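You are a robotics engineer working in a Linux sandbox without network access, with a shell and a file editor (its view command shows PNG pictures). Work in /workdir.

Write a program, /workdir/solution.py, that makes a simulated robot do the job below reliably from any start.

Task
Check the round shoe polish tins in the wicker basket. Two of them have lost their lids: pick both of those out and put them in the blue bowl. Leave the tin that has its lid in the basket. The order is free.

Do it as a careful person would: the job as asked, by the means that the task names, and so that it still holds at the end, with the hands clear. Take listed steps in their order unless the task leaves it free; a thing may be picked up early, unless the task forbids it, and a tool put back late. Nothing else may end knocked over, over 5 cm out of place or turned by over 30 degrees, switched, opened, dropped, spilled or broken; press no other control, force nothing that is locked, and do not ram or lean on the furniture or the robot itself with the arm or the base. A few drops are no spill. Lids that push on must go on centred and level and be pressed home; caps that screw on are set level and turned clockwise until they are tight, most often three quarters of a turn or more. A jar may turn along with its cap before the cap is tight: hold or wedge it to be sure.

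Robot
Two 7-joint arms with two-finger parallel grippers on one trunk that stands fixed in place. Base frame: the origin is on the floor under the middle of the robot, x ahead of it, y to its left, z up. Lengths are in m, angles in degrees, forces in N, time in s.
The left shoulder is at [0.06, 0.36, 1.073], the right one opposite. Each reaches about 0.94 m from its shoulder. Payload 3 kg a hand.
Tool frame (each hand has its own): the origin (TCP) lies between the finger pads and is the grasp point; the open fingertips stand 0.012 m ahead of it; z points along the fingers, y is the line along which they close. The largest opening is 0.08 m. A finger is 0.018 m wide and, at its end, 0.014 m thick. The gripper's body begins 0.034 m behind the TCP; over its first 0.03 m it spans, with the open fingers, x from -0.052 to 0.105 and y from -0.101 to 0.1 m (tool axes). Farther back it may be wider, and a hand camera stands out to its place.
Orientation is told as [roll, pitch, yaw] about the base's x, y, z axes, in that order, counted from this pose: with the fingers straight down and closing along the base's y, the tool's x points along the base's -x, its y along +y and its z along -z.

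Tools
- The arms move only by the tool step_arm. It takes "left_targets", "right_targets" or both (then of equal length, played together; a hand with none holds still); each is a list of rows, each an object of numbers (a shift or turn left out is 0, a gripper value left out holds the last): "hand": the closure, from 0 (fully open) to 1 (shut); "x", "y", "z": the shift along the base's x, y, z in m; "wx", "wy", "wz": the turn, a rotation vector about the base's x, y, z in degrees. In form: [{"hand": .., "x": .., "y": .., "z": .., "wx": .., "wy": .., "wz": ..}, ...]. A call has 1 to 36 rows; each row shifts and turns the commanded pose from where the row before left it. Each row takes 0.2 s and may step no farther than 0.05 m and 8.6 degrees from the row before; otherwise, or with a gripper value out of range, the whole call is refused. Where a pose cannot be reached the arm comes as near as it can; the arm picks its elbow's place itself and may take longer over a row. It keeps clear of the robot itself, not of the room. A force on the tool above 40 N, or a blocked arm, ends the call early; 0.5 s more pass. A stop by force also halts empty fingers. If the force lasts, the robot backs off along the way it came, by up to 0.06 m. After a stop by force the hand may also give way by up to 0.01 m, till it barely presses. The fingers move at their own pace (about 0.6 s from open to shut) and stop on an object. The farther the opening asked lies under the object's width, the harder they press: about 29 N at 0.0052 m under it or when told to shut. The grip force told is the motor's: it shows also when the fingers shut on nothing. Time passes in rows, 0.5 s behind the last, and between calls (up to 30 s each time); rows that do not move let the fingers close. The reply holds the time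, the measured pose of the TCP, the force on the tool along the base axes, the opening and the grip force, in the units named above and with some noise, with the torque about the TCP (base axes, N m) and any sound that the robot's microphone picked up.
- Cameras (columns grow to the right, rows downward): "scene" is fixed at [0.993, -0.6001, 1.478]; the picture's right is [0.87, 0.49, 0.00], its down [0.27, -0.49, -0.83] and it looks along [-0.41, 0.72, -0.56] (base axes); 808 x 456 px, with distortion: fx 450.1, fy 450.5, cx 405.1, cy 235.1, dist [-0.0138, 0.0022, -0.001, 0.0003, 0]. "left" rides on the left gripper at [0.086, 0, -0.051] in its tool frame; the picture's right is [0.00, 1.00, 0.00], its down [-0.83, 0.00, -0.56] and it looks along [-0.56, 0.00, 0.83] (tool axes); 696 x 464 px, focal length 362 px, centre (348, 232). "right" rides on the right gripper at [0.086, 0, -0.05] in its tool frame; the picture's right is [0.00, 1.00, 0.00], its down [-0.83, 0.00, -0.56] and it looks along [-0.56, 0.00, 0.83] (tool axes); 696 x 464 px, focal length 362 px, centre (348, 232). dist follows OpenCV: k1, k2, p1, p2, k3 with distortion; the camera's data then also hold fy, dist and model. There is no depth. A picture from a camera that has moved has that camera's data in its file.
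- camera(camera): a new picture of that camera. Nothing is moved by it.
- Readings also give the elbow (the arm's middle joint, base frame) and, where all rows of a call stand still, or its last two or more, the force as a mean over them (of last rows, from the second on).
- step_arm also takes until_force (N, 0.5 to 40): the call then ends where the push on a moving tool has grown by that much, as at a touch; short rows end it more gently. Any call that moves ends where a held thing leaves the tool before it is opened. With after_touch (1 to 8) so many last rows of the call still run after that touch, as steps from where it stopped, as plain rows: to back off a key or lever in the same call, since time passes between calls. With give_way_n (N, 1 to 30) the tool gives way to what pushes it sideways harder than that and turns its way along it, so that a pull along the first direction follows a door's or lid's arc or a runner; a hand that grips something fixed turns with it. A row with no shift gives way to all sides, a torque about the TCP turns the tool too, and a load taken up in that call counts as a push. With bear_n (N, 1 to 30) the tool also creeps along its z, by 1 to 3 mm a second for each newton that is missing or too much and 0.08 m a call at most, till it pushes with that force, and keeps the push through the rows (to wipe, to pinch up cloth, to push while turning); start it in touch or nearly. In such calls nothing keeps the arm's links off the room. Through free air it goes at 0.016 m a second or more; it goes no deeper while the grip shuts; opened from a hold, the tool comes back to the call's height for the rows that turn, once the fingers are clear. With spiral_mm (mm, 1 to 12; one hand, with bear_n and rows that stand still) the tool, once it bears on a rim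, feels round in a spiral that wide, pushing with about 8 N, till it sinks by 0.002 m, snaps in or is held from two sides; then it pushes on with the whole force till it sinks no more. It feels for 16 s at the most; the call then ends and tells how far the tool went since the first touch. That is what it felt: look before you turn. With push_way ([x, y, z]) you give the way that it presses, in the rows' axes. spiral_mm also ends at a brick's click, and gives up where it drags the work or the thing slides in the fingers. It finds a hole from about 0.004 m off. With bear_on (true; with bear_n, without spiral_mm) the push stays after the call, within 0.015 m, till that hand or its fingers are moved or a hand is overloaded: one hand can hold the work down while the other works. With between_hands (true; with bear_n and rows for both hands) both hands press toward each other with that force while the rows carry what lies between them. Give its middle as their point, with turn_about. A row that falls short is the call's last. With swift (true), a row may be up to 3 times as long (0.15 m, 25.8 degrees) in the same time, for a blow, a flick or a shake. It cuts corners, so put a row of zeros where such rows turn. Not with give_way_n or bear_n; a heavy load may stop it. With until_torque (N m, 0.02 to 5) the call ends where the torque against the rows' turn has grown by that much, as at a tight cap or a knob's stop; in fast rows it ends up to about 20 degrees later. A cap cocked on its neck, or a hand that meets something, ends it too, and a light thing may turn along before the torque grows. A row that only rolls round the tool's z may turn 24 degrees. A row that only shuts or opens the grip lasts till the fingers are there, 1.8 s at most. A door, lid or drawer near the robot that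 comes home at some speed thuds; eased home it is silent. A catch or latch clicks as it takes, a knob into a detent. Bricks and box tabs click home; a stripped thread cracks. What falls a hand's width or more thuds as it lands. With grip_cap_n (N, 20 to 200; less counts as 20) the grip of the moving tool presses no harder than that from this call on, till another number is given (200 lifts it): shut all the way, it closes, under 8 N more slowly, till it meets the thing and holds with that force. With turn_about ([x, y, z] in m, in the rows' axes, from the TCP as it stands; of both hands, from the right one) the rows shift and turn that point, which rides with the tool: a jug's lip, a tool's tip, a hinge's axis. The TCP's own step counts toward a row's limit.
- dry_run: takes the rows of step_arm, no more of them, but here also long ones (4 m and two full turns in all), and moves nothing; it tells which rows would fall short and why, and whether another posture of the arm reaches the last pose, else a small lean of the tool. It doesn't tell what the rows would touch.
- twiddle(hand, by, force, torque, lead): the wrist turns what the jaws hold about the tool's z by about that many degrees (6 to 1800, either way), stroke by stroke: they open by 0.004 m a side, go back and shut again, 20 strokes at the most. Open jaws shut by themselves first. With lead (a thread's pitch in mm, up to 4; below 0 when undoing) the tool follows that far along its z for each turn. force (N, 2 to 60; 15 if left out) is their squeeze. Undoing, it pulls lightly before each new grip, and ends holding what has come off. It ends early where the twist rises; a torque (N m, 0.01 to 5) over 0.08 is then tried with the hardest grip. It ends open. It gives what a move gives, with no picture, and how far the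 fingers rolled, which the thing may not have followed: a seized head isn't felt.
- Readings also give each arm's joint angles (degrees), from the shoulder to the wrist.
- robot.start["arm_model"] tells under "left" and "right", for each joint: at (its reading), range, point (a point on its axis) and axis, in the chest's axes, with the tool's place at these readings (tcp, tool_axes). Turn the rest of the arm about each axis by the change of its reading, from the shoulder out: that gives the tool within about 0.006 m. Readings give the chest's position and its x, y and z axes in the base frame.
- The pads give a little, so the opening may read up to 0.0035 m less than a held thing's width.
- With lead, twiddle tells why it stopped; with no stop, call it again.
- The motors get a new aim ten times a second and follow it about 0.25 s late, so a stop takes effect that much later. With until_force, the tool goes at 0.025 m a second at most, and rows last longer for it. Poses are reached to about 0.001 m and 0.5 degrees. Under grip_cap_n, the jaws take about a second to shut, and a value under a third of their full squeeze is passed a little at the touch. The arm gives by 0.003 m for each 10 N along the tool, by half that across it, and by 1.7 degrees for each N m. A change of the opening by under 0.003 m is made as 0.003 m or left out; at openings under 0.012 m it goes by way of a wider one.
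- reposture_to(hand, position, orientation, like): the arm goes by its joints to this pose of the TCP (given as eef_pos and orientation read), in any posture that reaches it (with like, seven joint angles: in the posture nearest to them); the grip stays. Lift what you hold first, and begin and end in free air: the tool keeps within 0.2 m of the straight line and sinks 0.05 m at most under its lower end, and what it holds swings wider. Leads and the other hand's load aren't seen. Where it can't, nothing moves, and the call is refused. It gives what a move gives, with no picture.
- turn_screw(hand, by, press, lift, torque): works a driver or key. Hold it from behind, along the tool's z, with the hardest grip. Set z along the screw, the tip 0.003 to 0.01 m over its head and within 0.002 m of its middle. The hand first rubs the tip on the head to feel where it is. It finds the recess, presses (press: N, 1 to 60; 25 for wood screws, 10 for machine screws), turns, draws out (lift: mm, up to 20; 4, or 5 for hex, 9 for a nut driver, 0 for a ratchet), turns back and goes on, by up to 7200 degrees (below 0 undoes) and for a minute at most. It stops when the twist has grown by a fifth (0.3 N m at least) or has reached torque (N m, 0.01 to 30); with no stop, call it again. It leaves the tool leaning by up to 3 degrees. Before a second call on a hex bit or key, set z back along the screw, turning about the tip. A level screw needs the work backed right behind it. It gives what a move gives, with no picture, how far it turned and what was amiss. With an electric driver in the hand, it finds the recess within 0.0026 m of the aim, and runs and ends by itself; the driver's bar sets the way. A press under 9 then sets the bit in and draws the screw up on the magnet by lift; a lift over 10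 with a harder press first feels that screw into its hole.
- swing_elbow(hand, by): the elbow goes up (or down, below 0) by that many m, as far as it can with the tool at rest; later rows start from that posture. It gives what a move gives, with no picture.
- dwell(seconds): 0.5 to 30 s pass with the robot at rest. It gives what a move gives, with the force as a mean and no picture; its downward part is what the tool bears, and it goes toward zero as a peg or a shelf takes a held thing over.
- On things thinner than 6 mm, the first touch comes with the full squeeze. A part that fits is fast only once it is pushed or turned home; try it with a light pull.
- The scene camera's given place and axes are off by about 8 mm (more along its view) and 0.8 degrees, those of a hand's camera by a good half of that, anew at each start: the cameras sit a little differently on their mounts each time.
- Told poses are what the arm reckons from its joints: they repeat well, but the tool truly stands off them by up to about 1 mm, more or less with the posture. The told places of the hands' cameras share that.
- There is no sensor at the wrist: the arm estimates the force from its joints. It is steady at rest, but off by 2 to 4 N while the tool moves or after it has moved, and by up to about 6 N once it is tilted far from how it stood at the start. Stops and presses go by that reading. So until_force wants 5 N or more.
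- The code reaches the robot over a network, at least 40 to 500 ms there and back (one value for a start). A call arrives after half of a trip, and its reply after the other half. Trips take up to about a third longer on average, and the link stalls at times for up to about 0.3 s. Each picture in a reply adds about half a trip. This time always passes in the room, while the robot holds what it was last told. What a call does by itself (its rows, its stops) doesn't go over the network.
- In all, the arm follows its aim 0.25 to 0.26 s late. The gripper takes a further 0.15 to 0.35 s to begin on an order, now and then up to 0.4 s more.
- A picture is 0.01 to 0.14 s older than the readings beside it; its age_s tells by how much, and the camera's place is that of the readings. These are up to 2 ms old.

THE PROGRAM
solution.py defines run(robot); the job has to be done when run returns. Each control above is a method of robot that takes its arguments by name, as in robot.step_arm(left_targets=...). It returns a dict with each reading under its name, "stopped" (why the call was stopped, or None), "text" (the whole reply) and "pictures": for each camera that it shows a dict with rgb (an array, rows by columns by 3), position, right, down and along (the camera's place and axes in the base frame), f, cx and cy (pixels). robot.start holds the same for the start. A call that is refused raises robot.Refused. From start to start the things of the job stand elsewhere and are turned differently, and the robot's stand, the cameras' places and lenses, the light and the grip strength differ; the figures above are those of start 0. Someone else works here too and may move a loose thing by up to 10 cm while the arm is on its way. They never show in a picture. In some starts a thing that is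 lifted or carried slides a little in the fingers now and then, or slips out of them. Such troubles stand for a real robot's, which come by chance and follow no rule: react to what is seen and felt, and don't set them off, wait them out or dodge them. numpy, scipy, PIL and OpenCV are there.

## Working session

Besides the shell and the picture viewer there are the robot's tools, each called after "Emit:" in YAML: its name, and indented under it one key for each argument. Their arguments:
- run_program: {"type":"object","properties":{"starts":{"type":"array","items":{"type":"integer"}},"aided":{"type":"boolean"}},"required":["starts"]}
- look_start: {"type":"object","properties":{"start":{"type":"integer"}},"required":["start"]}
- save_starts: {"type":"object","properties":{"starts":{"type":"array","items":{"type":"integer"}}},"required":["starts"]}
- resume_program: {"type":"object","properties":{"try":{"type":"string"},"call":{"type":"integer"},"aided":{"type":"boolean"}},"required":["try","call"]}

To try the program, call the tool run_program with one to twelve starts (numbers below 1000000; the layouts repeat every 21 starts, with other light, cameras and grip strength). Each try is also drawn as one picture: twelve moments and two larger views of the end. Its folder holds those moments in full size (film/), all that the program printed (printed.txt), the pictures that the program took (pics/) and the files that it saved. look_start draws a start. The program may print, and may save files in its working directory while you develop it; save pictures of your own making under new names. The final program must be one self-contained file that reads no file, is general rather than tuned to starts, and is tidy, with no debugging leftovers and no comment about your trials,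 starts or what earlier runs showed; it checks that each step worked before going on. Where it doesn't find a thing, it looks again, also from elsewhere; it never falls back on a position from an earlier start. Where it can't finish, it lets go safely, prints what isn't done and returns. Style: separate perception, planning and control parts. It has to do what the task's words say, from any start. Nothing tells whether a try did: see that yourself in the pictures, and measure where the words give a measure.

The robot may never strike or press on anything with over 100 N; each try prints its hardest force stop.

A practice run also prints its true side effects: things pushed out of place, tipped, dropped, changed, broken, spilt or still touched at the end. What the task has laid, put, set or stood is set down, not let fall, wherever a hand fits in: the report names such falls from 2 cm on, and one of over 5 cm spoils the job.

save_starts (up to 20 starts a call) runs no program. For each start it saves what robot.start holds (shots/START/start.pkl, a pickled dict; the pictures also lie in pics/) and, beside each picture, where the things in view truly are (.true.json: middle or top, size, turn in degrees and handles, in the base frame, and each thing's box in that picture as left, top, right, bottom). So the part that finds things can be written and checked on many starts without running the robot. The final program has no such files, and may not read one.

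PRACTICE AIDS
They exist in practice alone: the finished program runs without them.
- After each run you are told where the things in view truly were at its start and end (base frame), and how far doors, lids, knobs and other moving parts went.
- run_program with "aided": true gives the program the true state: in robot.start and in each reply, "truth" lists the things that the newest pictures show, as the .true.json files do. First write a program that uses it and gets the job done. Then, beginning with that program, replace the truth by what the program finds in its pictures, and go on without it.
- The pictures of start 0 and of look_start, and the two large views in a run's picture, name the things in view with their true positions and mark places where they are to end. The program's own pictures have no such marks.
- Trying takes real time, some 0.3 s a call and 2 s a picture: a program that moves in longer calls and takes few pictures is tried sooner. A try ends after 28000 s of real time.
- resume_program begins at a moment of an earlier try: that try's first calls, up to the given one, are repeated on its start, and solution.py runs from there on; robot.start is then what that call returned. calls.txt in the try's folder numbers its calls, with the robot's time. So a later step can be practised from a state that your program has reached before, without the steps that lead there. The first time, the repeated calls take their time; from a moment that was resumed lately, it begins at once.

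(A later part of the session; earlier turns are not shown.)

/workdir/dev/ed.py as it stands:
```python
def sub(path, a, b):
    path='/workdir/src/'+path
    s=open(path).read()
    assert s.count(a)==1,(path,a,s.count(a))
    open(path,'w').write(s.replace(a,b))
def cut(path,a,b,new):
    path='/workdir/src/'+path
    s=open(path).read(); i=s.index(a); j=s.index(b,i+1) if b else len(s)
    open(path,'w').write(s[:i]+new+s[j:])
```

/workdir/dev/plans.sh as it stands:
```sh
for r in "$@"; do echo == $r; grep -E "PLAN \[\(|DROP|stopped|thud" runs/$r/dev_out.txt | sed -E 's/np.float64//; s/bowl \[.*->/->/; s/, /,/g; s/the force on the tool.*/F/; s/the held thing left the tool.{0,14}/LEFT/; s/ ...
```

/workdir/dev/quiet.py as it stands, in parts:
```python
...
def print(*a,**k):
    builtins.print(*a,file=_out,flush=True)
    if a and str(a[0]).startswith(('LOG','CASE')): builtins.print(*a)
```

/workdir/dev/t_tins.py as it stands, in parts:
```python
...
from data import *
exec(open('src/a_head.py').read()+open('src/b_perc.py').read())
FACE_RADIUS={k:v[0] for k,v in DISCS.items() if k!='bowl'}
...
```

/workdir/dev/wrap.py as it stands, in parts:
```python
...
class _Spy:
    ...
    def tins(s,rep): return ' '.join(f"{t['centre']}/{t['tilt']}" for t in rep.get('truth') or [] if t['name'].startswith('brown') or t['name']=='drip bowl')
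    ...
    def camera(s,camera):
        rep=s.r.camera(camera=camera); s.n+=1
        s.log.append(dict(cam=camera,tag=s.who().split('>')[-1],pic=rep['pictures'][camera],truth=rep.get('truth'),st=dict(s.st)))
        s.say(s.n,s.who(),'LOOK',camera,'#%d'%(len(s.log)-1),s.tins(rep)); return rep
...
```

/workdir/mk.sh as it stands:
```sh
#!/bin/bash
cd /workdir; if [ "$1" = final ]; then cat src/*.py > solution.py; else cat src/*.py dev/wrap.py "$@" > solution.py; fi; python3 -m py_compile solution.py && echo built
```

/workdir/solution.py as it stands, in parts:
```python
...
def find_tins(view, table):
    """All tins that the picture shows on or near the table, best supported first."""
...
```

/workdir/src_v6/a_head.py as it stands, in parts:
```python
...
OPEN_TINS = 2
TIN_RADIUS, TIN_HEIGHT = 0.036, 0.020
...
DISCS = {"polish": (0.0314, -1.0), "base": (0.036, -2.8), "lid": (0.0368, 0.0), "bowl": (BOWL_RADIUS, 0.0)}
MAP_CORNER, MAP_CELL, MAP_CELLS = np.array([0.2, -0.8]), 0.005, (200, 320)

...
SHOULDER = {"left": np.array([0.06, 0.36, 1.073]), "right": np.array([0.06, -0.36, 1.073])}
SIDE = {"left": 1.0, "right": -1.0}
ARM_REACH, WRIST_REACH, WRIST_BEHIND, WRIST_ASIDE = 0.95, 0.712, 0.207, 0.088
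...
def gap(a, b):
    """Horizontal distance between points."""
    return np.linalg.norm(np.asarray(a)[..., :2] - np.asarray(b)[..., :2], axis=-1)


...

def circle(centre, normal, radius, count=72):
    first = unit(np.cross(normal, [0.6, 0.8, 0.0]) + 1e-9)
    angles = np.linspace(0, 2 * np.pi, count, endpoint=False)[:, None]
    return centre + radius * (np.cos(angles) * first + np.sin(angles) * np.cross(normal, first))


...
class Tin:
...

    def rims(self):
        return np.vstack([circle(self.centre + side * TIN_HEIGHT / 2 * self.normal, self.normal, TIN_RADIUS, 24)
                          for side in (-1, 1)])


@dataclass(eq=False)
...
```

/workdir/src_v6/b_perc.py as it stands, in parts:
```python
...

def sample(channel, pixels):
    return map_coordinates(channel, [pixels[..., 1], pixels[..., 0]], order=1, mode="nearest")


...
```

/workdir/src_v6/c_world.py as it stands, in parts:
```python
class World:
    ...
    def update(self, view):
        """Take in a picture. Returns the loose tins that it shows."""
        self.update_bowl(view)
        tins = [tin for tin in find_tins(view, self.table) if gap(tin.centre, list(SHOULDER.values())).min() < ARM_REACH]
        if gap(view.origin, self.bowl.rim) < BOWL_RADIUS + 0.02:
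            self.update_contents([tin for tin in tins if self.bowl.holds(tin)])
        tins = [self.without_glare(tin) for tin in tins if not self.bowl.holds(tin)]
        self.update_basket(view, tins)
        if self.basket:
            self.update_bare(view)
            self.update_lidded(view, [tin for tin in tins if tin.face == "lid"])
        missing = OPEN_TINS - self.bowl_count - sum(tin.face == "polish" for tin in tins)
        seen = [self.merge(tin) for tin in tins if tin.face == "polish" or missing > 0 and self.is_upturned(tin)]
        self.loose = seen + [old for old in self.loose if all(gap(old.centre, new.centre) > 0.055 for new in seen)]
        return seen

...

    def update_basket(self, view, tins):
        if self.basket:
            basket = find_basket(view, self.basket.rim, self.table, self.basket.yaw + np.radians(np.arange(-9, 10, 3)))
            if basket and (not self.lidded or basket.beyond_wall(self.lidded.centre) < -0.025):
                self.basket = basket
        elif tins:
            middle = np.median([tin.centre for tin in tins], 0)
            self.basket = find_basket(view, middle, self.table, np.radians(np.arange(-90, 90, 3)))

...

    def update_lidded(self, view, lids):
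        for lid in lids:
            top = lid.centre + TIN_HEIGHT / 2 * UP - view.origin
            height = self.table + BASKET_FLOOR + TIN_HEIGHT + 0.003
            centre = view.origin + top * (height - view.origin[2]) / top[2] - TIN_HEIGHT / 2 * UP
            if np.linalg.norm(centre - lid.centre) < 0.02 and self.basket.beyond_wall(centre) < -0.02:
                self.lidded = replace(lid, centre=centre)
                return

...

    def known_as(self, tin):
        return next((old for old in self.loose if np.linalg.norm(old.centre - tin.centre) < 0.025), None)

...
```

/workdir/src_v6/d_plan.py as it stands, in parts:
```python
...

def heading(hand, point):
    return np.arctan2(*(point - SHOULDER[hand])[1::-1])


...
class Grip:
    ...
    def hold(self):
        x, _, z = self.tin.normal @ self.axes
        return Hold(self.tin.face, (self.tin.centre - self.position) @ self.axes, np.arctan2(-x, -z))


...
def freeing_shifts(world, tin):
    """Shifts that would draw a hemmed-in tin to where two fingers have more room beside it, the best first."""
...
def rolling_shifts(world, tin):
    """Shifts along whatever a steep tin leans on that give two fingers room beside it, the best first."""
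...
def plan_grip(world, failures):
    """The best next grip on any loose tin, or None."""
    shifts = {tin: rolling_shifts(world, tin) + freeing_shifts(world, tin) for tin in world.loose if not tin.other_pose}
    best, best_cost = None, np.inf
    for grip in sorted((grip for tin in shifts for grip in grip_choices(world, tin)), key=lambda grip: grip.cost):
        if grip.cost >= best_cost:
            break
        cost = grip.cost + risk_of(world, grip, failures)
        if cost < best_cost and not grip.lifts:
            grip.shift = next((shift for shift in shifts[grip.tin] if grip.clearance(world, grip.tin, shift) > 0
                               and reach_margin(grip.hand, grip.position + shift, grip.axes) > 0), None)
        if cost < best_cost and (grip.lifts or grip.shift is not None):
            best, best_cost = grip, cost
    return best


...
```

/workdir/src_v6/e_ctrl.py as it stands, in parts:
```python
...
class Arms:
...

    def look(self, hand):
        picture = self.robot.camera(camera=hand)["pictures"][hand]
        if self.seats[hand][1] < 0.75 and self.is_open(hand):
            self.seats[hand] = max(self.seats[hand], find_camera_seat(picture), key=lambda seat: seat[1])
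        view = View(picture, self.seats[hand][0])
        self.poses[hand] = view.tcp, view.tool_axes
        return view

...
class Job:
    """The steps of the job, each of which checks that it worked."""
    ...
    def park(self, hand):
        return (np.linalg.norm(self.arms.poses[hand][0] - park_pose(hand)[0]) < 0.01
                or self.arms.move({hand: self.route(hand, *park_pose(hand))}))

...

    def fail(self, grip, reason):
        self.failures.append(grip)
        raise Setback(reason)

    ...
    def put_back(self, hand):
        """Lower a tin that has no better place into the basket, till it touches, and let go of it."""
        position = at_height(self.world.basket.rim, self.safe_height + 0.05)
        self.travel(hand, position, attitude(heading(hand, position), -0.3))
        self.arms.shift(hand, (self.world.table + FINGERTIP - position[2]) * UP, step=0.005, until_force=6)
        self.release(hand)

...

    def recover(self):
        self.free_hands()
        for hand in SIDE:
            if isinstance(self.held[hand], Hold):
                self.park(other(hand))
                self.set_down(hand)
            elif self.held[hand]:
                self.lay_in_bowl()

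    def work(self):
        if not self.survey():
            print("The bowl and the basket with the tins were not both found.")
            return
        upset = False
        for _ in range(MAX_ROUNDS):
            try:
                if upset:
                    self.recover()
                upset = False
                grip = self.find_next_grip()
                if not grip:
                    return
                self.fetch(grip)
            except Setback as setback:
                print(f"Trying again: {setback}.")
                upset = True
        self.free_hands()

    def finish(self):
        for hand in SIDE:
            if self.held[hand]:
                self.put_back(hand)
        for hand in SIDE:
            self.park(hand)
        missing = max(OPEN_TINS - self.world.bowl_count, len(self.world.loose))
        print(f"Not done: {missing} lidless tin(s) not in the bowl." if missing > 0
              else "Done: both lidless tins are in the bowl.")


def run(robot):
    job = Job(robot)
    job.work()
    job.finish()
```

```bash
cd /workdir && python3 - <<'E'
import sys; sys.path.insert(0,'dev')
from ed import *
sub('a_head.py','''MAP_CORNER, MAP_CELL,''','''# The grid on which the free part of the table is mapped.
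MAP_CORNER, MAP_CELL,''')
sub('c_world.py','''        tins = [tin for tin in find_tins(view, self.table) if gap(tin.centre, list(SHOULDER.values())).min() < ARM_REACH]
''','''        tins = [tin for tin in find_tins(view, self.table)
                if any(gap(tin.centre, shoulder) < ARM_REACH for shoulder in SHOULDER.values())]
''')
sub('d_plan.py','''    shifts = {tin: rolling_shifts(world, tin) + freeing_shifts(world, tin) for tin in world.loose if not tin.other_pose}''','''    shifts = {tin: rolling_shifts(world, tin) + freeing_shifts(world, tin)
              for tin in world.loose if not tin.other_pose}''')
cut('e_ctrl.py','    def finish(self):',None,'''    def finish(self):
        """Let go of anything still held, draw both hands clear and tell how far the job got."""
        for hand in SIDE:
            if self.held[hand]:
                self.put_back(hand)
        for hand in SIDE:
            self.park(hand)
        missing = max(OPEN_TINS - self.world.bowl_count, len(self.world.loose))
        if missing > 0:
            print(f"Not done: {missing} lidless tin(s) not known to be in the bowl.")
        elif not self.world.in_bowl:
            print("Not confirmed: both lidless tins were let go in the bowl, but no picture shows them there.")
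        else:
            print("Done: both lidless tins are in the bowl.")


def run(robot):
    job = Job(robot)
    try:
        job.work()
    finally:
        job.finish()
''')
E
./mk.sh final; awk 'length>120{print FILENAME": "FNR": "length}' solution.py; python3 -m pyflakes solution.py 2>&1 | head; python3 - <<'E'
import ast,re
s=open('/workdir/solution.py').read(); t=ast.parse(s)
names=set()
for n in ast.walk(t):
    if isinstance(n,(ast.FunctionDef,ast.ClassDef)): names.add(n.name)
for n in t.body:
    if isinstance(n,ast.Assign):
        for x in ast.walk(n.targets[0]):
            if isinstance(x,ast.Name): names.add(x.id)
print('used once:',[n for n in names if len(re.findall(r'\b'+n+r'\b',s))<2])
print('no doc:',[n.name for n in ast.walk(t) if isinstance(n,(ast.FunctionDef,ast.ClassDef)) and not ast.get_docstring(n)])
E
wc -l solution.py; grep -n -i -E "start [0-9]|trial|run [0-9]|debug|truth|open\(" solution.py
```

```text
built
python3.13: No module named pyflakes
used once: ['run', 'rims']
no doc: ['other', 'unit', 'circle', 'at_height', 'Tin', 'Basket', 'Bowl', 'sample', 'heading', 'wrap', 'park_pose', 'run', 'tilt', 'is_level', 'half_height', 'distance', 'rims', 'holds', '__init__', 'project', 'rays', 'shows', 'pixels_of', 'normal_of', 'outline', 'outline', '__init__', 'update_bowl', 'update_basket', 'update_lidded', 'known_as', 'floor_at', 'lifts', 'opening', 'position', 'way_out', 'clearance', 'hold', 'worth', 'clearance', 'is_supported', 'room', '__init__', 'note', 'is_open', 'look', 'shift', '__init__', 'safe_height', 'park', 'fail', 'release', 'recover', 'work']
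1372 solution.py
966:    def is_open(self, hand):
971:        if self.seats[hand][1] < 0.75 and self.is_open(hand):
1009:        if opening < FULL_OPENING or not self.is_open(hand):
```

```bash
cd /workdir && python3 - <<'E'
import sys; sys.path.insert(0,'dev')
from ed import *
sub('a_head.py','''
    def rims(self):
        return np.vstack([circle(self.centre + side * TIN_HEIGHT / 2 * self.normal, self.normal, TIN_RADIUS, 24)
                          for side in (-1, 1)])
''','')
def doc(f,sig,text,ind=8): sub(f,sig+'\n',sig+'\n'+' '*ind+'"""'+text+'"""\n')
doc('a_head.py','def circle(centre, normal, radius, count=72):','Points on a circle, anticlockwise about its normal.',4)
doc('b_perc.py','def sample(channel, pixels):',"A channel's values at these (column, row) places.",4)
doc('c_world.py','    def update_basket(self, view, tins):','Follow the basket if it is known; otherwise seek it round the tins.')
doc('c_world.py','    def update_lidded(self, view, lids):',"Note the lidded tin, which lies level on the basket's floor.")
doc('c_world.py','    def known_as(self, tin):','The loose tin that an earlier picture showed at that place, or None.')
doc('d_plan.py','def heading(hand, point):','Direction of a point from the shoulder of that hand.',4)
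doc('e_ctrl.py','    def look(self, hand):',"A new view from that hand's camera.")
doc('e_ctrl.py','    def fail(self, grip, reason):','Give up a grip and remember it, so that the next one differs.')
doc('e_ctrl.py','    def recover(self):','After a setback: clear the hands and set down whatever they still hold.')
doc('e_ctrl.py','    def work(self):','Look, plan and act, round by round, till no lidless tin is left that a hand can get at.')
E
./mk.sh; cat dev/drop.py
```

```text
built

def _before(spy):
    import random
    rng=random.Random(); todo=[rng.choice('RLMM'),None,rng.choice('RLMM')]
    ho=Job.hand_over
    def drop(job,h):
        job.arms.set_opening(h,FULL_OPENING if h=='right' else 0.05); job.arms.set_opening(h,0.0); job.check_hold(h)
    def hand_over(job):
        k=todo.pop(0) if todo else None; spy.say('   DROP',k)
        if k=='R': drop(job,'right')
        ho(job)
        if k=='L': drop(job,'left')
        if k=='M':
            p,a=job.arms.poses['left']; q,b,_=plan_stand(job.world,'polish',0); q=at_height(q,1.055)
            f=rng.uniform(0.3,max(0.35,1-0.11/gap(p,q)))
            ly=(1-f)*lean_and_yaw('left',p,a)+f*lean_and_yaw('left',q,b)
            job.arms.move({'left':[(p+f*(q-p),turn(ly[:3])@attitude(ly[3]))],'right':job.route('right',*park_pose('right'))}); drop(job,'left')
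    Job.hand_over=hand_over
```

Emit:
run_program:
  starts: [222,223,224,225,226,227,228,229,231,249]
  aided: true

```text
start 222: the program ran to its end; ended at 120 s after 63 calls; force stops 0; side effects: none; picture: runs/033_start222/film.png
truly, at the start (base frame, m): brown shoe polish tin middle [0.747, -0.095, 0.875], turned -90.0 degrees; drip bowl middle [0.733, 0.118, 0.915], turned -91.0 degrees; brown shoe polish tin middle [0.78, -0.17, 0.875], turned -90.0 degrees; black shoe polish tin lid middle [0.724, -0.228, 0.883], turned -90.0 degrees; black shoe polish tin middle [0.724, -0.228, 0.875], turned -90.0 degrees; welcome basket middle [0.762, -0.15, 0.882], turned -90.0 degrees
truly, at the end (base frame, m): brown shoe polish tin middle [0.72, 0.131, 0.874], turned 78.0 degrees; drip bowl middle [0.73, 0.12, 0.915], turned -92.0 degrees; brown shoe polish tin middle [0.718, 0.138, 0.894], turned -16.0 degrees; black shoe polish tin lid middle [0.724, -0.228, 0.883], turned -90.0 degrees; black shoe polish tin middle [0.724, -0.228, 0.875], turned -90.0 degrees
truly, parts that move: UV steriliser start button slides from 0 (shut) to 2 (open) mm: -0 at the start, -0 to -0 on the way, -0 at the end; battery tester spring contact slides from 0 (shut) to 2 (open) mm: -0 at the start, -0 to -0 on the way, -0 at the end; battery charger switch turns from -7 (shut) to 7 (open) degrees: -7 at the start, -7 to -7 on the way, -7 at the end
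Done: both lidless tins are in the bowl.

start 223: the program ran to its end; ended at 136 s after 64 calls; force stops 0; side effects: none; picture: runs/033_start223/film.png
truly, at the start (base frame, m): brown shoe polish tin middle [0.765, -0.039, 0.875], turned -90.0 degrees; drip bowl middle [0.75, 0.218, 0.915], turned -122.0 degrees; brown shoe polish tin middle [0.798, -0.114, 0.875], turned -90.0 degrees; black shoe polish tin lid middle [0.742, -0.172, 0.883], turned -90.0 degrees; black shoe polish tin middle [0.742, -0.172, 0.875], turned -90.0 degrees; welcome basket middle [0.78, -0.094, 0.882], turned -90.0 degrees
truly, at the end (base frame, m): drip bowl middle [0.75, 0.219, 0.915], turned -122.0 degrees; brown shoe polish tin middle [0.758, 0.223, 0.894], turned -11.0 degrees; medicine cabinet middle code dial middle [0.447, -0.741, 1.24], turned to 0.0 degrees (shut 0.0, open 240.0); medicine cabinet left code dial middle [0.525, -0.741, 1.24], turned to 0.0 degrees (shut 0.0, open 120.0); medicine cabinet door middle [0.451, -0.753, 1.385], turned to 0.0 degrees (shut 0.0, open 95.0)
truly, parts that move: medicine cabinet left code dial turns from 0 (shut) to 120 (open) degrees: 0 at the start, 0 to 0 on the way, 0 at the end; medicine cabinet door turns from 0 (shut) to 95 (open) degrees: 0 at the start, 0 to 0 on the way, 0 at the end; UV steriliser start button slides from 0 (shut) to 2 (open) mm: -0 at the start, -0 to -0 on the way, -0 at the end; battery charger switch turns from -7 (shut) to 7 (open) degrees: -7 at the start, -7 to -7 on the way, -7 at the end; ultrasonic cleaner start button slides from 0 (shut) to 2 (open) mm: -0 at the start, -0 to -0 on the way, -0 at the end; medicine cabinet middle code dial turns from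 0 (shut) to 240 (open) degrees: 0 at the start, 0 to 0 on the way, 0 at the end
Done: both lidless tins are in the bowl.

start 224: the program ran to its end; ended at 131 s after 63 calls; force stops 0; side effects: none; picture: runs/033_start224/film.png
truly, at the start (base frame, m): brown shoe polish tin middle [0.719, -0.095, 0.875], turned -90.0 degrees; drip bowl middle [0.723, 0.238, 0.915], turned 9.0 degrees; brown shoe polish tin middle [0.752, -0.17, 0.875], turned -90.0 degrees; black shoe polish tin lid middle [0.696, -0.228, 0.883], turned -90.0 degrees; black shoe polish tin middle [0.696, -0.228, 0.875], turned -90.0 degrees; welcome basket middle [0.734, -0.15, 0.882], turned -90.0 degrees
truly, at the end (base frame, m): brown shoe polish tin middle [0.727, 0.259, 0.874], turned 47.0 degrees; drip bowl middle [0.723, 0.241, 0.915], turned 9.0 degrees; brown shoe polish tin middle [0.726, 0.257, 0.894], turned -25.0 degrees; medicine cabinet middle code dial middle [0.447, -0.741, 1.24], turned to 0.0 degrees (shut 0.0, open 240.0); medicine cabinet left code dial middle [0.525, -0.741, 1.24], turned to 0.0 degrees (shut 0.0, open 120.0); medicine cabinet door middle [0.451, -0.753, 1.385], turned to 0.0 degrees (shut 0.0, open 95.0); black shoe polish tin lid middle [0.696, -0.228, 0.883], turned -90.0 degrees; black shoe polish tin middle [0.696, -0.228, 0.875], turned -90.0 degrees
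truly, parts that move: medicine cabinet middle code dial turns from 0 (shut) to 240 (open) degrees: 0 at the start, 0 to 0 on the way, 0 at the end; medicine cabinet left code dial turns from 0 (shut) to 120 (open) degrees: 0 at the start, 0 to 0 on the way, 0 at the end; medicine cabinet door turns from 0 (shut) to 95 (open) degrees: 0 at the start, 0 to 0 on the way, 0 at the end; battery charger switch turns from -7 (shut) to 7 (open) degrees: -7 at the start, -7 to -7 on the way, -7 at the end
Done: both lidless tins are in the bowl.

start 225: the program ran to its end; ended at 152 s after 86 calls; force stops 0; side effects: none; picture: runs/033_start225/film.png
truly, at the start (base frame, m): brown shoe polish tin middle [0.715, -0.045, 0.875], turned -90.0 degrees; drip bowl middle [0.723, 0.263, 0.915], turned 70.0 degrees; brown shoe polish tin middle [0.748, -0.12, 0.875], turned -90.0 degrees; black shoe polish tin lid middle [0.692, -0.178, 0.883], turned -90.0 degrees; black shoe polish tin middle [0.692, -0.178, 0.875], turned -90.0 degrees; welcome basket middle [0.73, -0.1, 0.882], turned -90.0 degrees
truly, at the end (base frame, m): drip bowl middle [0.723, 0.263, 0.915], turned 70.0 degrees; brown shoe polish tin middle [0.711, 0.268, 0.894], turned -12.0 degrees; black shoe polish tin lid middle [0.692, -0.178, 0.883], turned -90.0 degrees
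truly, parts that move: ultrasonic cleaner start button slides from 0 (shut) to 2 (open) mm: -0 at the start, -0 to -0 on the way, -0 at the end
Trying again: the tin slipped out of the right hand.
Trying again: the tin slipped out of the right hand.
Done: both lidless tins are in the bowl.

start 226: the program ran to its end; ended at 142 s after 70 calls; force stops 0; side effects: none; picture: runs/033_start226/film.png
truly, at the start (base frame, m): brown shoe polish tin middle [0.767, -0.095, 0.875], turned -90.0 degrees; drip bowl middle [0.687, 0.306, 0.915], turned -25.0 degrees; brown shoe polish tin middle [0.8, -0.17, 0.875], turned -90.0 degrees; black shoe polish tin lid middle [0.744, -0.228, 0.883], turned -90.0 degrees; black shoe polish tin middle [0.744, -0.228, 0.875], turned -90.0 degrees; welcome basket middle [0.782, -0.15, 0.882], turned -90.0 degrees
truly, at the end (base frame, m): brown shoe polish tin middle [0.708, 0.308, 0.894], turned -80.0 degrees; drip bowl middle [0.687, 0.306, 0.915], turned -25.0 degrees; black shoe polish tin lid middle [0.744, -0.228, 0.883], turned -90.0 degrees
truly, parts that move: UV steriliser start button slides from 0 (shut) to 2 (open) mm: -0 at the start, -0 to -0 on the way, -0 at the end; battery charger switch turns from -7 (shut) to 7 (open) degrees: -7 at the start, -7 to -7 on the way, -7 at the end; battery charger spring contact slides from 0 (shut) to 2 (open) mm: -0 at the start, -0 to -0 on the way, -0 at the end; battery tester spring contact slides from 0 (shut) to 2 (open) mm: -0 at the start, -0 to -0 on the way, -0 at the end; ultrasonic cleaner start button slides from 0 (shut) to 2 (open) mm: -0 at the start, -0 to -0 on the way, -0 at the end; ultrasonic cleaner timer turns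 from 0 (shut) to 120 (open) degrees: 0 at the start, 0 to 0 on the way, 0 at the end
Trying again: the tin is not where it was.
Done: both lidless tins are in the bowl.

start 227: the program ran to its end; ended at 115 s after 63 calls; force stops 0; side effects: none; picture: runs/033_start227/film.png
truly, at the start (base frame, m): brown shoe polish tin middle [0.675, -0.145, 0.875], turned -90.0 degrees; drip bowl middle [0.689, 0.235, 0.915], turned -31.0 degrees; brown shoe polish tin middle [0.708, -0.22, 0.875], turned -90.0 degrees; black shoe polish tin lid middle [0.652, -0.278, 0.883], turned -90.0 degrees; black shoe polish tin middle [0.652, -0.278, 0.875], turned -90.0 degrees; welcome basket middle [0.69, -0.2, 0.882], turned -90.0 degrees; rechargeable cell middle [0.9, -0.279, 0.871], turned -90.0 degrees; rechargeable cell middle [0.9, -0.232, 0.871], turned -90.0 degrees
truly, at the end (base frame, m): brown shoe polish tin middle [0.683, 0.224, 0.874], turned 56.0 degrees; drip bowl middle [0.689, 0.235, 0.915], turned -31.0 degrees; brown shoe polish tin middle [0.681, 0.217, 0.894], turned -12.0 degrees; black shoe polish tin lid middle [0.652, -0.278, 0.883], turned -90.0 degrees; black shoe polish tin middle [0.652, -0.278, 0.875], turned -90.0 degrees; welcome basket middle [0.69, -0.2, 0.882], turned -90.0 degrees
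truly, parts that move: UV steriliser start button slides from 0 (shut) to 2 (open) mm: -0 at the start, -0 to -0 on the way, -0 at the end; ultrasonic cleaner start button slides from 0 (shut) to 2 (open) mm: -0 at the start, -0 to -0 on the way, -0 at the end; ultrasonic cleaner timer turns from 0 (shut) to 120 (open) degrees: 0 at the start, 0 to 0 on the way, 0 at the end; battery tester spring contact slides from 0 (shut) to 2 (open) mm: -0 at the start, -0 to -0 on the way, -0 at the end; battery charger switch turns from -7 (shut) to 7 (open) degrees: -7 at the start, -7 to -7 on the way, -7 at the end
Done: both lidless tins are in the bowl.

start 228: the program ran to its end; ended at 152 s after 78 calls; force stops 0; side effects: none; picture: runs/033_start228/film.png
truly, at the start (base frame, m): brown shoe polish tin middle [0.815, -0.173, 0.875], turned -90.0 degrees; drip bowl middle [0.799, 0.132, 0.915], turned -52.0 degrees; brown shoe polish tin middle [0.848, -0.248, 0.875], turned -90.0 degrees
truly, at the end (base frame, m): brown shoe polish tin middle [0.799, 0.109, 0.894], turned 1.0 degrees; drip bowl middle [0.799, 0.132, 0.915], turned -52.0 degrees; brown shoe polish tin middle [0.803, 0.128, 0.874], turned -34.0 degrees; medicine cabinet door middle [0.501, -0.803, 1.385], turned to 0.0 degrees (shut 0.0, open 95.0)
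truly, parts that move: medicine cabinet door turns from 0 (shut) to 95 (open) degrees: 0 at the start, 0 to 0 on the way, 0 at the end; battery tester spring contact slides from 0 (shut) to 2 (open) mm: -0 at the start, -0 to -0 on the way, -0 at the end; UV steriliser start button slides from 0 (shut) to 2 (open) mm: -0 at the start, -0 to -0 on the way, -0 at the end; battery charger switch turns from -7 (shut) to 7 (open) degrees: -7 at the start, -7 to -7 on the way, -7 at the end; ultrasonic cleaner start button slides from 0 (shut) to 2 (open) mm: -0 at the start, -0 to -0 on the way, -0 at the end; ultrasonic cleaner timer turns from 0 (shut) to 120 (open) degrees: 0 at the start, 0 to 0 on the way, 0 at the end
Trying again: the tin is not where it was.
Done: both lidless tins are in the bowl.

start 229: the program ran to its end; ended at 149 s after 80 calls; force stops 0; side effects: none; picture: runs/033_start229/film.png
truly, at the start (base frame, m): brown shoe polish tin middle [0.637, -0.045, 0.875], turned -90.0 degrees; drip bowl middle [0.68, 0.152, 0.915], turned 171.0 degrees; brown shoe polish tin middle [0.67, -0.12, 0.875], turned -90.0 degrees; black shoe polish tin lid middle [0.614, -0.178, 0.883], turned -90.0 degrees; black shoe polish tin middle [0.614, -0.178, 0.875], turned -90.0 degrees; welcome basket middle [0.652, -0.1, 0.882], turned -90.0 degrees
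truly, at the end (base frame, m): brown shoe polish tin middle [0.693, 0.161, 0.894], turned -99.0 degrees; drip bowl middle [0.682, 0.154, 0.915], turned 171.0 degrees; brown shoe polish tin middle [0.69, 0.169, 0.874], turned -71.0 degrees; medicine cabinet door middle [0.401, -0.703, 1.385], turned to 0.0 degrees (shut 0.0, open 95.0); black shoe polish tin lid middle [0.614, -0.178, 0.883], turned -90.0 degrees; black shoe polish tin middle [0.614, -0.178, 0.875], turned -90.0 degrees
truly, parts that move: medicine cabinet door turns from 0 (shut) to 95 (open) degrees: 0 at the start, 0 to 0 on the way, 0 at the end; battery tester spring contact slides from 0 (shut) to 2 (open) mm: -0 at the start, -0 to -0 on the way, -0 at the end
Trying again: the tin is not where it was.
Trying again: the tin slipped out of the right hand.
Done: both lidless tins are in the bowl.

start 231: the program ran to its end; ended at 177 s after 87 calls; force stops 0; side effects: none; picture: runs/033_start231/film.png
truly, at the start (base frame, m): brown shoe polish tin middle [0.806, -0.095, 0.875], turned -90.0 degrees; drip bowl middle [0.777, 0.233, 0.915], turned 155.0 degrees; brown shoe polish tin middle [0.839, -0.17, 0.875], turned -90.0 degrees
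truly, at the end (base frame, m): brown shoe polish tin middle [0.777, 0.211, 0.894], turned -83.0 degrees; drip bowl middle [0.776, 0.231, 0.915], turned 155.0 degrees; brown shoe polish tin middle [0.762, 0.226, 0.874], turned 13.0 degrees
truly, parts that move: ultrasonic cleaner start button slides from 0 (shut) to 2 (open) mm: -0 at the start, -0 to -0 on the way, -0 at the end; ultrasonic cleaner timer turns from 0 (shut) to 120 (open) degrees: 0 at the start, 0 to 0 on the way, 0 at the end; battery tester spring contact slides from 0 (shut) to 2 (open) mm: -0 at the start, -0 to -0 on the way, -0 at the end; UV steriliser start button slides from 0 (shut) to 2 (open) mm: -0 at the start, -0 to -0 on the way, -0 at the end; battery charger switch turns from -7 (shut) to 7 (open) degrees: -7 at the start, -7 to -7 on the way, -7 at the end; battery charger spring contact slides from 0 (shut) to 2 (open) mm: -0 at the start, -0 to -0 on the way, -0 at the end
Trying again: the tin is not where it was.
Done: both lidless tins are in the bowl.

start 249: the program ran to its end; ended at 143 s after 63 calls; force stops 0; side effects: none; picture: runs/033_start249/film.png
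truly, at the start (base frame, m): brown shoe polish tin middle [0.815, -0.173, 0.875], turned -90.0 degrees; drip bowl middle [0.799, 0.132, 0.915], turned -51.0 degrees; brown shoe polish tin middle [0.848, -0.248, 0.875], turned -90.0 degrees; black shoe polish tin lid middle [0.792, -0.306, 0.883], turned -90.0 degrees; black shoe polish tin middle [0.792, -0.306, 0.875], turned -90.0 degrees; welcome basket middle [0.83, -0.228, 0.882], turned -90.0 degrees
truly, at the end (base frame, m): brown shoe polish tin middle [0.816, 0.121, 0.874], turned 33.0 degrees; drip bowl middle [0.799, 0.132, 0.915], turned -51.0 degrees; brown shoe polish tin middle [0.814, 0.112, 0.894], turned -13.0 degrees
truly, parts that move: battery tester spring contact slides from 0 (shut) to 2 (open) mm: -0 at the start, -0 to -0 on the way, -0 at the end; UV steriliser start button slides from 0 (shut) to 2 (open) mm: -0 at the start, -0 to -0 on the way, -0 at the end; ultrasonic cleaner start button slides from 0 (shut) to 2 (open) mm: -0 at the start, -0 to -0 on the way, -0 at the end; ultrasonic cleaner timer turns from 0 (shut) to 120 (open) degrees: 0 at the start, 0 to 0 on the way, 0 at the end; battery charger switch turns from -7 (shut) to 7 (open) degrees: -7 at the start, -7 to -7 on the way, -7 at the end
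Done: both lidless tins are in the bowl.
```

```bash
cd /workdir && for r in 032_start218 033_start223 033_start225 033_start226; do echo $r; grep "inspect_bowl>look_at LOOK" runs/$r/dev_out.txt | cut -d'#' -f2 | cut -c1-120; done; bash dev/plans.sh 033_start225 033_start229 033_start231 033_start228 | cut -c1-150; ./mk.sh dev/drop.py
```

```text
032_start218
10 [0.702, -0.076, 0.875]/0 [0.684, 0.259, 0.915]/0 [0.699, 0.248, 0.874]/0
16 [0.696, 0.236, 0.894]/0 [0.685, 0.258, 0.915]/0 [0.699, 0.248, 0.874]/0
033_start223
7 [0.765, 0.231, 0.874]/0 [0.75, 0.219, 0.915]/0 [0.798, -0.114, 0.875]/0
13 [0.765, 0.231, 0.874]/0 [0.75, 0.219, 0.915]/0 [0.758, 0.223, 0.894]/0
033_start225
13 [0.714, 0.262, 0.874]/0 [0.723, 0.263, 0.915]/0 [0.748, -0.12, 0.875]/0
19 [0.714, 0.262, 0.874]/0 [0.723, 0.263, 0.915]/0 [0.711, 0.268, 0.894]/0
033_start226
10 [0.788, -0.074, 0.875]/0 [0.687, 0.306, 0.915]/0 [0.706, 0.299, 0.874]/0
16 [0.708, 0.308, 0.894]/0 [0.687, 0.306, 0.915]/0 [0.706, 0.299, 0.874]/0
== 033_start225
   PLAN [('polish',[0.716,-0.043,0.876],0,False),('polish',[0.748,-0.119,0.877],0,False)] -> ('right','offer',-45,0,0,(0.4),None)
15 t29 offer R 26 [0.7163,-0.0457,0.9659] [0,0,-40] w 0.0202 F [0,1,0] stopped in row 4 (right hand): LEFT
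   PLAN [('polish',[0.747,-0.119,0.877],0,False),('polish',[0.715,-0.044,0.877],0,False)] -> ('right','offer',-45,0,0,(0.4),None)
26 t46 offer R 26 [0.7164,-0.0516,0.9669] [0,0,-24] w 0.0295 F [-2,1,0] stopped in row 6 (right hand): LEFT
   PLAN [('polish',[0.716,-0.045,0.876],0,False),('polish',[0.748,-0.119,0.876],0,False)] -> ('right','offer',-45,0,0,(0.4),None)
   PLAN [('polish',[0.749,-0.118,0.878],0,False)] -> ('right','offer',22,0,0,(0.0),None)
== 033_start229
   PLAN [('polish',[0.638,-0.045,0.875],0,False),('polish',[0.671,-0.121,0.875],0,False)] -> ('right','offer',-45,0,-0.006,(1.3),None)
   PLAN [('polish',[0.661,-0.023,0.873],0,False),('polish',[0.671,-0.121,0.875],0,False)] -> ('right','offer',30,0,0,(0.0),None)
   PLAN [('polish',[0.66,-0.023,0.874],0,False)] -> ('right','offer',68,0,0.006,(1.1),None)
47 t90 offer R 13 [0.6573,-0.0286,0.9724] [0,0,67] w 0.0 F [1,1,0] stopped in row 4 (right hand): LEFT
   PLAN [('polish',[0.648,-0.022,0.874],0,False)] -> ('right','offer',90,0,0,(0.3),None)
== 033_start231
   PLAN [('polish',[0.84,-0.169,0.875],0,False),('polish',[0.806,-0.093,0.876],0,False)] -> ('right','offer',-45,0,0,(0.3),None)
   PLAN [('polish',[0.84,-0.169,0.875],0,False),('polish',[0.855,-0.073,0.875],0,False)] -> ('right','offer',15,0,0.006,(0.9),None)
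   PLAN [('polish',[0.855,-0.073,0.875],0,False)] -> ('right','slide',37,-12,0.018,(9.0),([-3.00000001e-02,-4.00000000e-02, 3.06161700e-27]))
44 t90 slide R 24 [0.8411,-0.0853,0.8984] [0,-12,37] w 0.05 F [-1,0,0] stopped in row 24 (right hand): F
   PLAN [('polish',[0.849,-0.084,0.875],0,False)] -> ('right','slide',37,-12,0,(6.4),([-2.75313756e-02,-2.16107232e-02, 9.05866658e-12]))
53 t110 slide R 24 [0.8488,-0.0849,0.8991] [0,-12,38] w 0.05 F [0,1,1] stopped in row 24 (right hand): F
   PLAN [('polish',[0.822,-0.106,0.876],0,False)] -> ('right','offer',75,-5,0,(0.8),None)
== 033_start228
   PLAN [('polish',[0.815,-0.173,0.877],0,False),('polish',[0.848,-0.248,0.876],0,False)] -> ('right','offer',-45,0,0,(0.3),None)
   PLAN [('polish',[0.848,-0.248,0.876],0,False),('polish',[0.85,-0.151,0.876],0,False)] -> ('right','offer',30,0,0,(0.1),None)
   PLAN [('polish',[0.85,-0.151,0.876],0,False)] -> ('right','slide',75,-12,0,(6.6),([-1.86250130e-02,-4.64016044e-02]))
44 t86 slide R 24 [0.8479,-0.1517,0.8987] [0,-12,75] w 0.05 F [-2,-2,0] stopped in row 24 (right hand): F
   PLAN [('polish',[0.832,-0.197,0.876],0,False)] -> ('right','offer',15,0,0,(0.0),None)
built
```

Emit:
run_program:
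  starts: [232,233,234,236,238,241,243,247]
  aided: true

```text
start 232: the program ran to its end; ended at 347 s after 158 calls; force stops 0; side effects: none; picture: runs/034_start232/film.png
truly, at the start (base frame, m): brown shoe polish tin middle [0.732, -0.145, 0.875], turned -90.0 degrees; drip bowl middle [0.71, 0.133, 0.915], turned 79.0 degrees; brown shoe polish tin middle [0.765, -0.22, 0.875], turned -90.0 degrees; black shoe polish tin lid middle [0.709, -0.278, 0.883], turned -90.0 degrees; black shoe polish tin middle [0.709, -0.278, 0.875], turned -90.0 degrees; welcome basket middle [0.747, -0.2, 0.882], turned -90.0 degrees
truly, at the end (base frame, m): brown shoe polish tin middle [0.724, 0.167, 0.894], turned -57.0 degrees; drip bowl middle [0.713, 0.145, 0.915], turned 82.0 degrees; brown shoe polish tin middle [0.719, 0.157, 0.874], turned -18.0 degrees; black shoe polish tin lid middle [0.709, -0.278, 0.883], turned -90.0 degrees; black shoe polish tin middle [0.709, -0.278, 0.875], turned -90.0 degrees
truly, parts that move: UV steriliser start button slides from 0 (shut) to 2 (open) mm: -0 at the start, -0 to -0 on the way, -0 at the end; battery tester spring contact slides from 0 (shut) to 2 (open) mm: -0 at the start, -0 to -0 on the way, -0 at the end; battery charger switch turns from -7 (shut) to 7 (open) degrees: -7 at the start, -7 to -7 on the way, -7 at the end; ultrasonic cleaner start button slides from 0 (shut) to 2 (open) mm: -0 at the start, -0 to -0 on the way, -0 at the end
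Trying again: the tin slipped out of the left hand.
Trying again: the tin slipped out of the right hand.
Trying again: the tin slipped out of the left hand.
Trying again: the tin is not where it was.
Trying again: the tin is not where it was.
Trying again: the tin slipped out of the right hand.
Done: both lidless tins are in the bowl.

start 233: the program ran to its end; ended at 328 s after 158 calls; force stops 0; side effects: none; picture: runs/034_start233/film.png
truly, at the start (base frame, m): brown shoe polish tin middle [0.688, -0.045, 0.875], turned -90.0 degrees; drip bowl middle [0.703, 0.18, 0.915], turned -90.0 degrees; brown shoe polish tin middle [0.721, -0.12, 0.875], turned -90.0 degrees; black shoe polish tin lid middle [0.665, -0.178, 0.883], turned -90.0 degrees; black shoe polish tin middle [0.665, -0.178, 0.875], turned -90.0 degrees; welcome basket middle [0.703, -0.1, 0.882], turned -90.0 degrees
truly, at the end (base frame, m): brown shoe polish tin middle [0.722, 0.165, 0.894], turned 81.0 degrees; drip bowl middle [0.704, 0.179, 0.915], turned -90.0 degrees; brown shoe polish tin middle [0.719, 0.17, 0.874], turned 30.0 degrees; medicine cabinet door middle [0.451, -0.703, 1.385], turned to 0.0 degrees (shut 0.0, open 95.0); black shoe polish tin lid middle [0.665, -0.178, 0.883], turned -90.0 degrees; black shoe polish tin middle [0.665, -0.178, 0.875], turned -90.0 degrees
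truly, parts that move: medicine cabinet door turns from 0 (shut) to 95 (open) degrees: 0 at the start, 0 to 0 on the way, 0 at the end; battery tester spring contact slides from 0 (shut) to 2 (open) mm: -0 at the start, -0 to -0 on the way, -0 at the end
Trying again: the tin slipped out of the right hand.
Trying again: the tin is not where it was.
Trying again: the tin slipped out of the right hand.
Trying again: the tin slipped out of the right hand.
Trying again: the tin slipped out of the left hand.
Trying again: the tin slipped out of the right hand.
Done: both lidless tins are in the bowl.

start 234: the program ran to its end; ended at 255 s after 128 calls; force stops 0; side effects: none; picture: runs/034_start234/film.png
truly, at the start (base frame, m): brown shoe polish tin middle [0.697, -0.045, 0.875], turned -90.0 degrees; drip bowl middle [0.719, 0.239, 0.915], turned -91.0 degrees; brown shoe polish tin middle [0.73, -0.12, 0.875], turned -90.0 degrees; black shoe polish tin lid middle [0.674, -0.178, 0.883], turned -90.0 degrees; black shoe polish tin middle [0.674, -0.178, 0.875], turned -90.0 degrees; welcome basket middle [0.712, -0.1, 0.882], turned -90.0 degrees
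truly, at the end (base frame, m): brown shoe polish tin middle [0.732, 0.261, 0.894], turned -59.0 degrees; drip bowl middle [0.719, 0.239, 0.915], turned -91.0 degrees; brown shoe polish tin middle [0.728, 0.258, 0.874], turned -17.0 degrees; black shoe polish tin lid middle [0.674, -0.178, 0.883], turned -90.0 degrees; black shoe polish tin middle [0.674, -0.178, 0.875], turned -90.0 degrees
truly, parts that move: battery tester spring contact slides from 0 (shut) to 2 (open) mm: -0 at the start, -0 to -0 on the way, -0 at the end; ultrasonic cleaner start button slides from 0 (shut) to 2 (open) mm: -0 at the start, -0 to -0 on the way, -0 at the end
Trying again: the tin slipped out of the left hand.
Trying again: the tin slipped out of the left hand.
Done: both lidless tins are in the bowl.

start 236: the program ran to its end; ended at 311 s after 175 calls; force stops 0; side effects: none; picture: runs/034_start236/film.png
truly, at the start (base frame, m): brown shoe polish tin middle [0.769, -0.095, 0.875], turned -90.0 degrees; drip bowl middle [0.766, 0.262, 0.915], turned 165.0 degrees; brown shoe polish tin middle [0.802, -0.17, 0.875], turned -90.0 degrees; black shoe polish tin lid middle [0.746, -0.228, 0.883], turned -90.0 degrees; black shoe polish tin middle [0.746, -0.228, 0.875], turned -90.0 degrees
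truly, at the end (base frame, m): brown shoe polish tin middle [0.754, 0.254, 0.894], turned -56.0 degrees; drip bowl middle [0.766, 0.262, 0.915], turned 165.0 degrees; black shoe polish tin lid middle [0.746, -0.228, 0.883], turned -90.0 degrees
truly, parts that move: UV steriliser start button slides from 0 (shut) to 2 (open) mm: -0 at the start, -0 to -0 on the way, -0 at the end; battery charger switch turns from -7 (shut) to 7 (open) degrees: -7 at the start, -7 to -7 on the way, -7 at the end; battery tester spring contact slides from 0 (shut) to 2 (open) mm: -0 at the start, -0 to -0 on the way, -0 at the end; ultrasonic cleaner start button slides from 0 (shut) to 2 (open) mm: -0 at the start, -0 to -0 on the way, -0 at the end; ultrasonic cleaner timer turns from 0 (shut) to 120 (open) degrees: 0 at the start, 0 to 0 on the way, 0 at the end
Trying again: the tin slipped out of the right hand.
Trying again: the tin slipped out of the right hand.
Trying again: the tin slipped out of the right hand.
Trying again: the tin slipped out of the left hand.
Trying again: the tin slipped out of the right hand.
Trying again: the tin slipped out of the left hand.
Trying again: the tin slipped out of the right hand.
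Trying again: the tin slipped out of the right hand.
Done: both lidless tins are in the bowl.

start 238: the program ran to its end; ended at 221 s after 127 calls; force stops 0; side effects: none; picture: runs/034_start238/film.png
truly, at the start (base frame, m): brown shoe polish tin middle [0.645, -0.145, 0.875], turned -90.0 degrees; drip bowl middle [0.665, 0.192, 0.915], turned 79.0 degrees; brown shoe polish tin middle [0.678, -0.22, 0.875], turned -90.0 degrees; black shoe polish tin lid middle [0.622, -0.278, 0.883], turned -90.0 degrees; black shoe polish tin middle [0.622, -0.278, 0.875], turned -90.0 degrees; welcome basket middle [0.66, -0.2, 0.882], turned -90.0 degrees
truly, at the end (base frame, m): brown shoe polish tin middle [0.653, 0.182, 0.874], turned -10.0 degrees; drip bowl middle [0.665, 0.192, 0.915], turned 79.0 degrees; brown shoe polish tin middle [0.659, 0.185, 0.894], turned -103.0 degrees; black shoe polish tin lid middle [0.621, -0.278, 0.883], turned -89.0 degrees; black shoe polish tin middle [0.621, -0.278, 0.875], turned -89.0 degrees; welcome basket middle [0.66, -0.199, 0.882], turned -90.0 degrees
Trying again: the tin slipped out of the left hand.
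Trying again: the tin slipped out of the right hand.
Trying again: the tin slipped out of the right hand.
Trying again: the tin slipped out of the right hand.
Done: both lidless tins are in the bowl.

start 241: the program ran to its end; ended at 203 s after 107 calls; force stops 0; side effects: none; picture: runs/034_start241/film.png
truly, at the start (base frame, m): brown shoe polish tin middle [0.715, -0.109, 0.875], turned -90.0 degrees; drip bowl middle [0.685, 0.148, 0.915], turned -80.0 degrees; brown shoe polish tin middle [0.748, -0.184, 0.875], turned -90.0 degrees; black shoe polish tin lid middle [0.692, -0.242, 0.883], turned -90.0 degrees; black shoe polish tin middle [0.692, -0.242, 0.875], turned -90.0 degrees; welcome basket middle [0.73, -0.164, 0.882], turned -90.0 degrees
truly, at the end (base frame, m): brown shoe polish tin middle [0.669, 0.156, 0.874], turned -104.0 degrees; drip bowl middle [0.684, 0.148, 0.915], turned -80.0 degrees; brown shoe polish tin middle [0.673, 0.168, 0.894], turned -76.0 degrees; black shoe polish tin lid middle [0.692, -0.242, 0.883], turned -90.0 degrees; black shoe polish tin middle [0.692, -0.242, 0.875], turned -90.0 degrees
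truly, parts that move: UV steriliser start button slides from 0 (shut) to 2 (open) mm: -0 at the start, -0 to -0 on the way, -0 at the end; battery charger switch turns from -7 (shut) to 7 (open) degrees: -7 at the start, -7 to -7 on the way, -7 at the end; ultrasonic cleaner start button slides from 0 (shut) to 2 (open) mm: -0 at the start, -0 to -0 on the way, -0 at the end
Trying again: the tin slipped out of the left hand.
Trying again: the tin slipped out of the left hand.
Done: both lidless tins are in the bowl.

start 243: the program ran to its end; ended at 317 s after 169 calls; force stops 0; side effects: none; picture: runs/034_start243/film.png
truly, at the start (base frame, m): brown shoe polish tin middle [0.747, -0.095, 0.875], turned -90.0 degrees; drip bowl middle [0.733, 0.118, 0.915], turned -91.0 degrees; brown shoe polish tin middle [0.78, -0.17, 0.875], turned -90.0 degrees; black shoe polish tin lid middle [0.724, -0.228, 0.883], turned -90.0 degrees; black shoe polish tin middle [0.724, -0.228, 0.875], turned -90.0 degrees
truly, at the end (base frame, m): brown shoe polish tin middle [0.754, 0.107, 0.894], turned 11.0 degrees; drip bowl middle [0.734, 0.12, 0.915], turned -91.0 degrees; brown shoe polish tin middle [0.748, 0.11, 0.874], turned -12.0 degrees; black shoe polish tin lid middle [0.7, -0.267, 0.883], turned -98.0 degrees; black shoe polish tin middle [0.7, -0.267, 0.875], turned -98.0 degrees
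truly, parts that move: UV steriliser start button slides from 0 (shut) to 2 (open) mm: -0 at the start, -0 to -0 on the way, -0 at the end; battery charger switch turns from -7 (shut) to 7 (open) degrees: -7 at the start, -7 to -7 on the way, -7 at the end; battery tester spring contact slides from 0 (shut) to 2 (open) mm: -0 at the start, -0 to -0 on the way, -0 at the end; battery tester test button slides from 0 (shut) to 2 (open) mm: -0 at the start, -0 to -0 on the way, -0 at the end; ultrasonic cleaner start button slides from 0 (shut) to 2 (open) mm: -0 at the start, -0 to -0 on the way, -0 at the end
Trying again: the tin is not where it was.
Trying again: the tin slipped out of the left hand.
Trying again: the tin slipped out of the left hand.
Trying again: the fingertips did not land on the tin.
Trying again: the fingertips did not land on the tin.
Done: both lidless tins are in the bowl.

start 247: the program ran to its end; ended at 213 s after 99 calls; force stops 0; side effects: none; picture: runs/034_start247/film.png
truly, at the start (base frame, m): brown shoe polish tin middle [0.767, -0.095, 0.875], turned -90.0 degrees; drip bowl middle [0.687, 0.306, 0.915], turned -25.0 degrees; brown shoe polish tin middle [0.8, -0.17, 0.875], turned -90.0 degrees
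truly, at the end (base frame, m): brown shoe polish tin middle [0.667, 0.3, 0.894], turned -124.0 degrees; drip bowl middle [0.687, 0.306, 0.915], turned -25.0 degrees; brown shoe polish tin middle [0.67, 0.307, 0.874], turned 12.0 degrees; medicine cabinet door middle [0.401, -0.753, 1.385], turned to 0.0 degrees (shut 0.0, open 95.0); black shoe polish tin lid middle [0.744, -0.228, 0.883], turned -90.0 degrees
truly, parts that move: medicine cabinet door turns from 0 (shut) to 95 (open) degrees: 0 at the start, 0 to 0 on the way, 0 at the end; UV steriliser start button slides from 0 (shut) to 2 (open) mm: -0 at the start, -0 to -0 on the way, -0 at the end; battery charger switch turns from -7 (shut) to 7 (open) degrees: -7 at the start, -7 to -7 on the way, -7 at the end; battery tester spring contact slides from 0 (shut) to 2 (open) mm: -0 at the start, -0 to -0 on the way, -0 at the end; battery charger spring contact slides from 0 (shut) to 2 (open) mm: -0 at the start, -0 to -0 on the way, -0 at the end; ultrasonic cleaner start button slides from 0 (shut) to 2 (open) mm: -0 at the start, -0 to -0 on the way, -0 at the end; ultrasonic cleaner timer turns from 0 (shut) to 120 (open) degrees: 0 at the start, 0 to 0 on the way, 0 at the end
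Trying again: the tin slipped out of the right hand.
Trying again: the tin slipped out of the right hand.
Done: both lidless tins are in the bowl.
```

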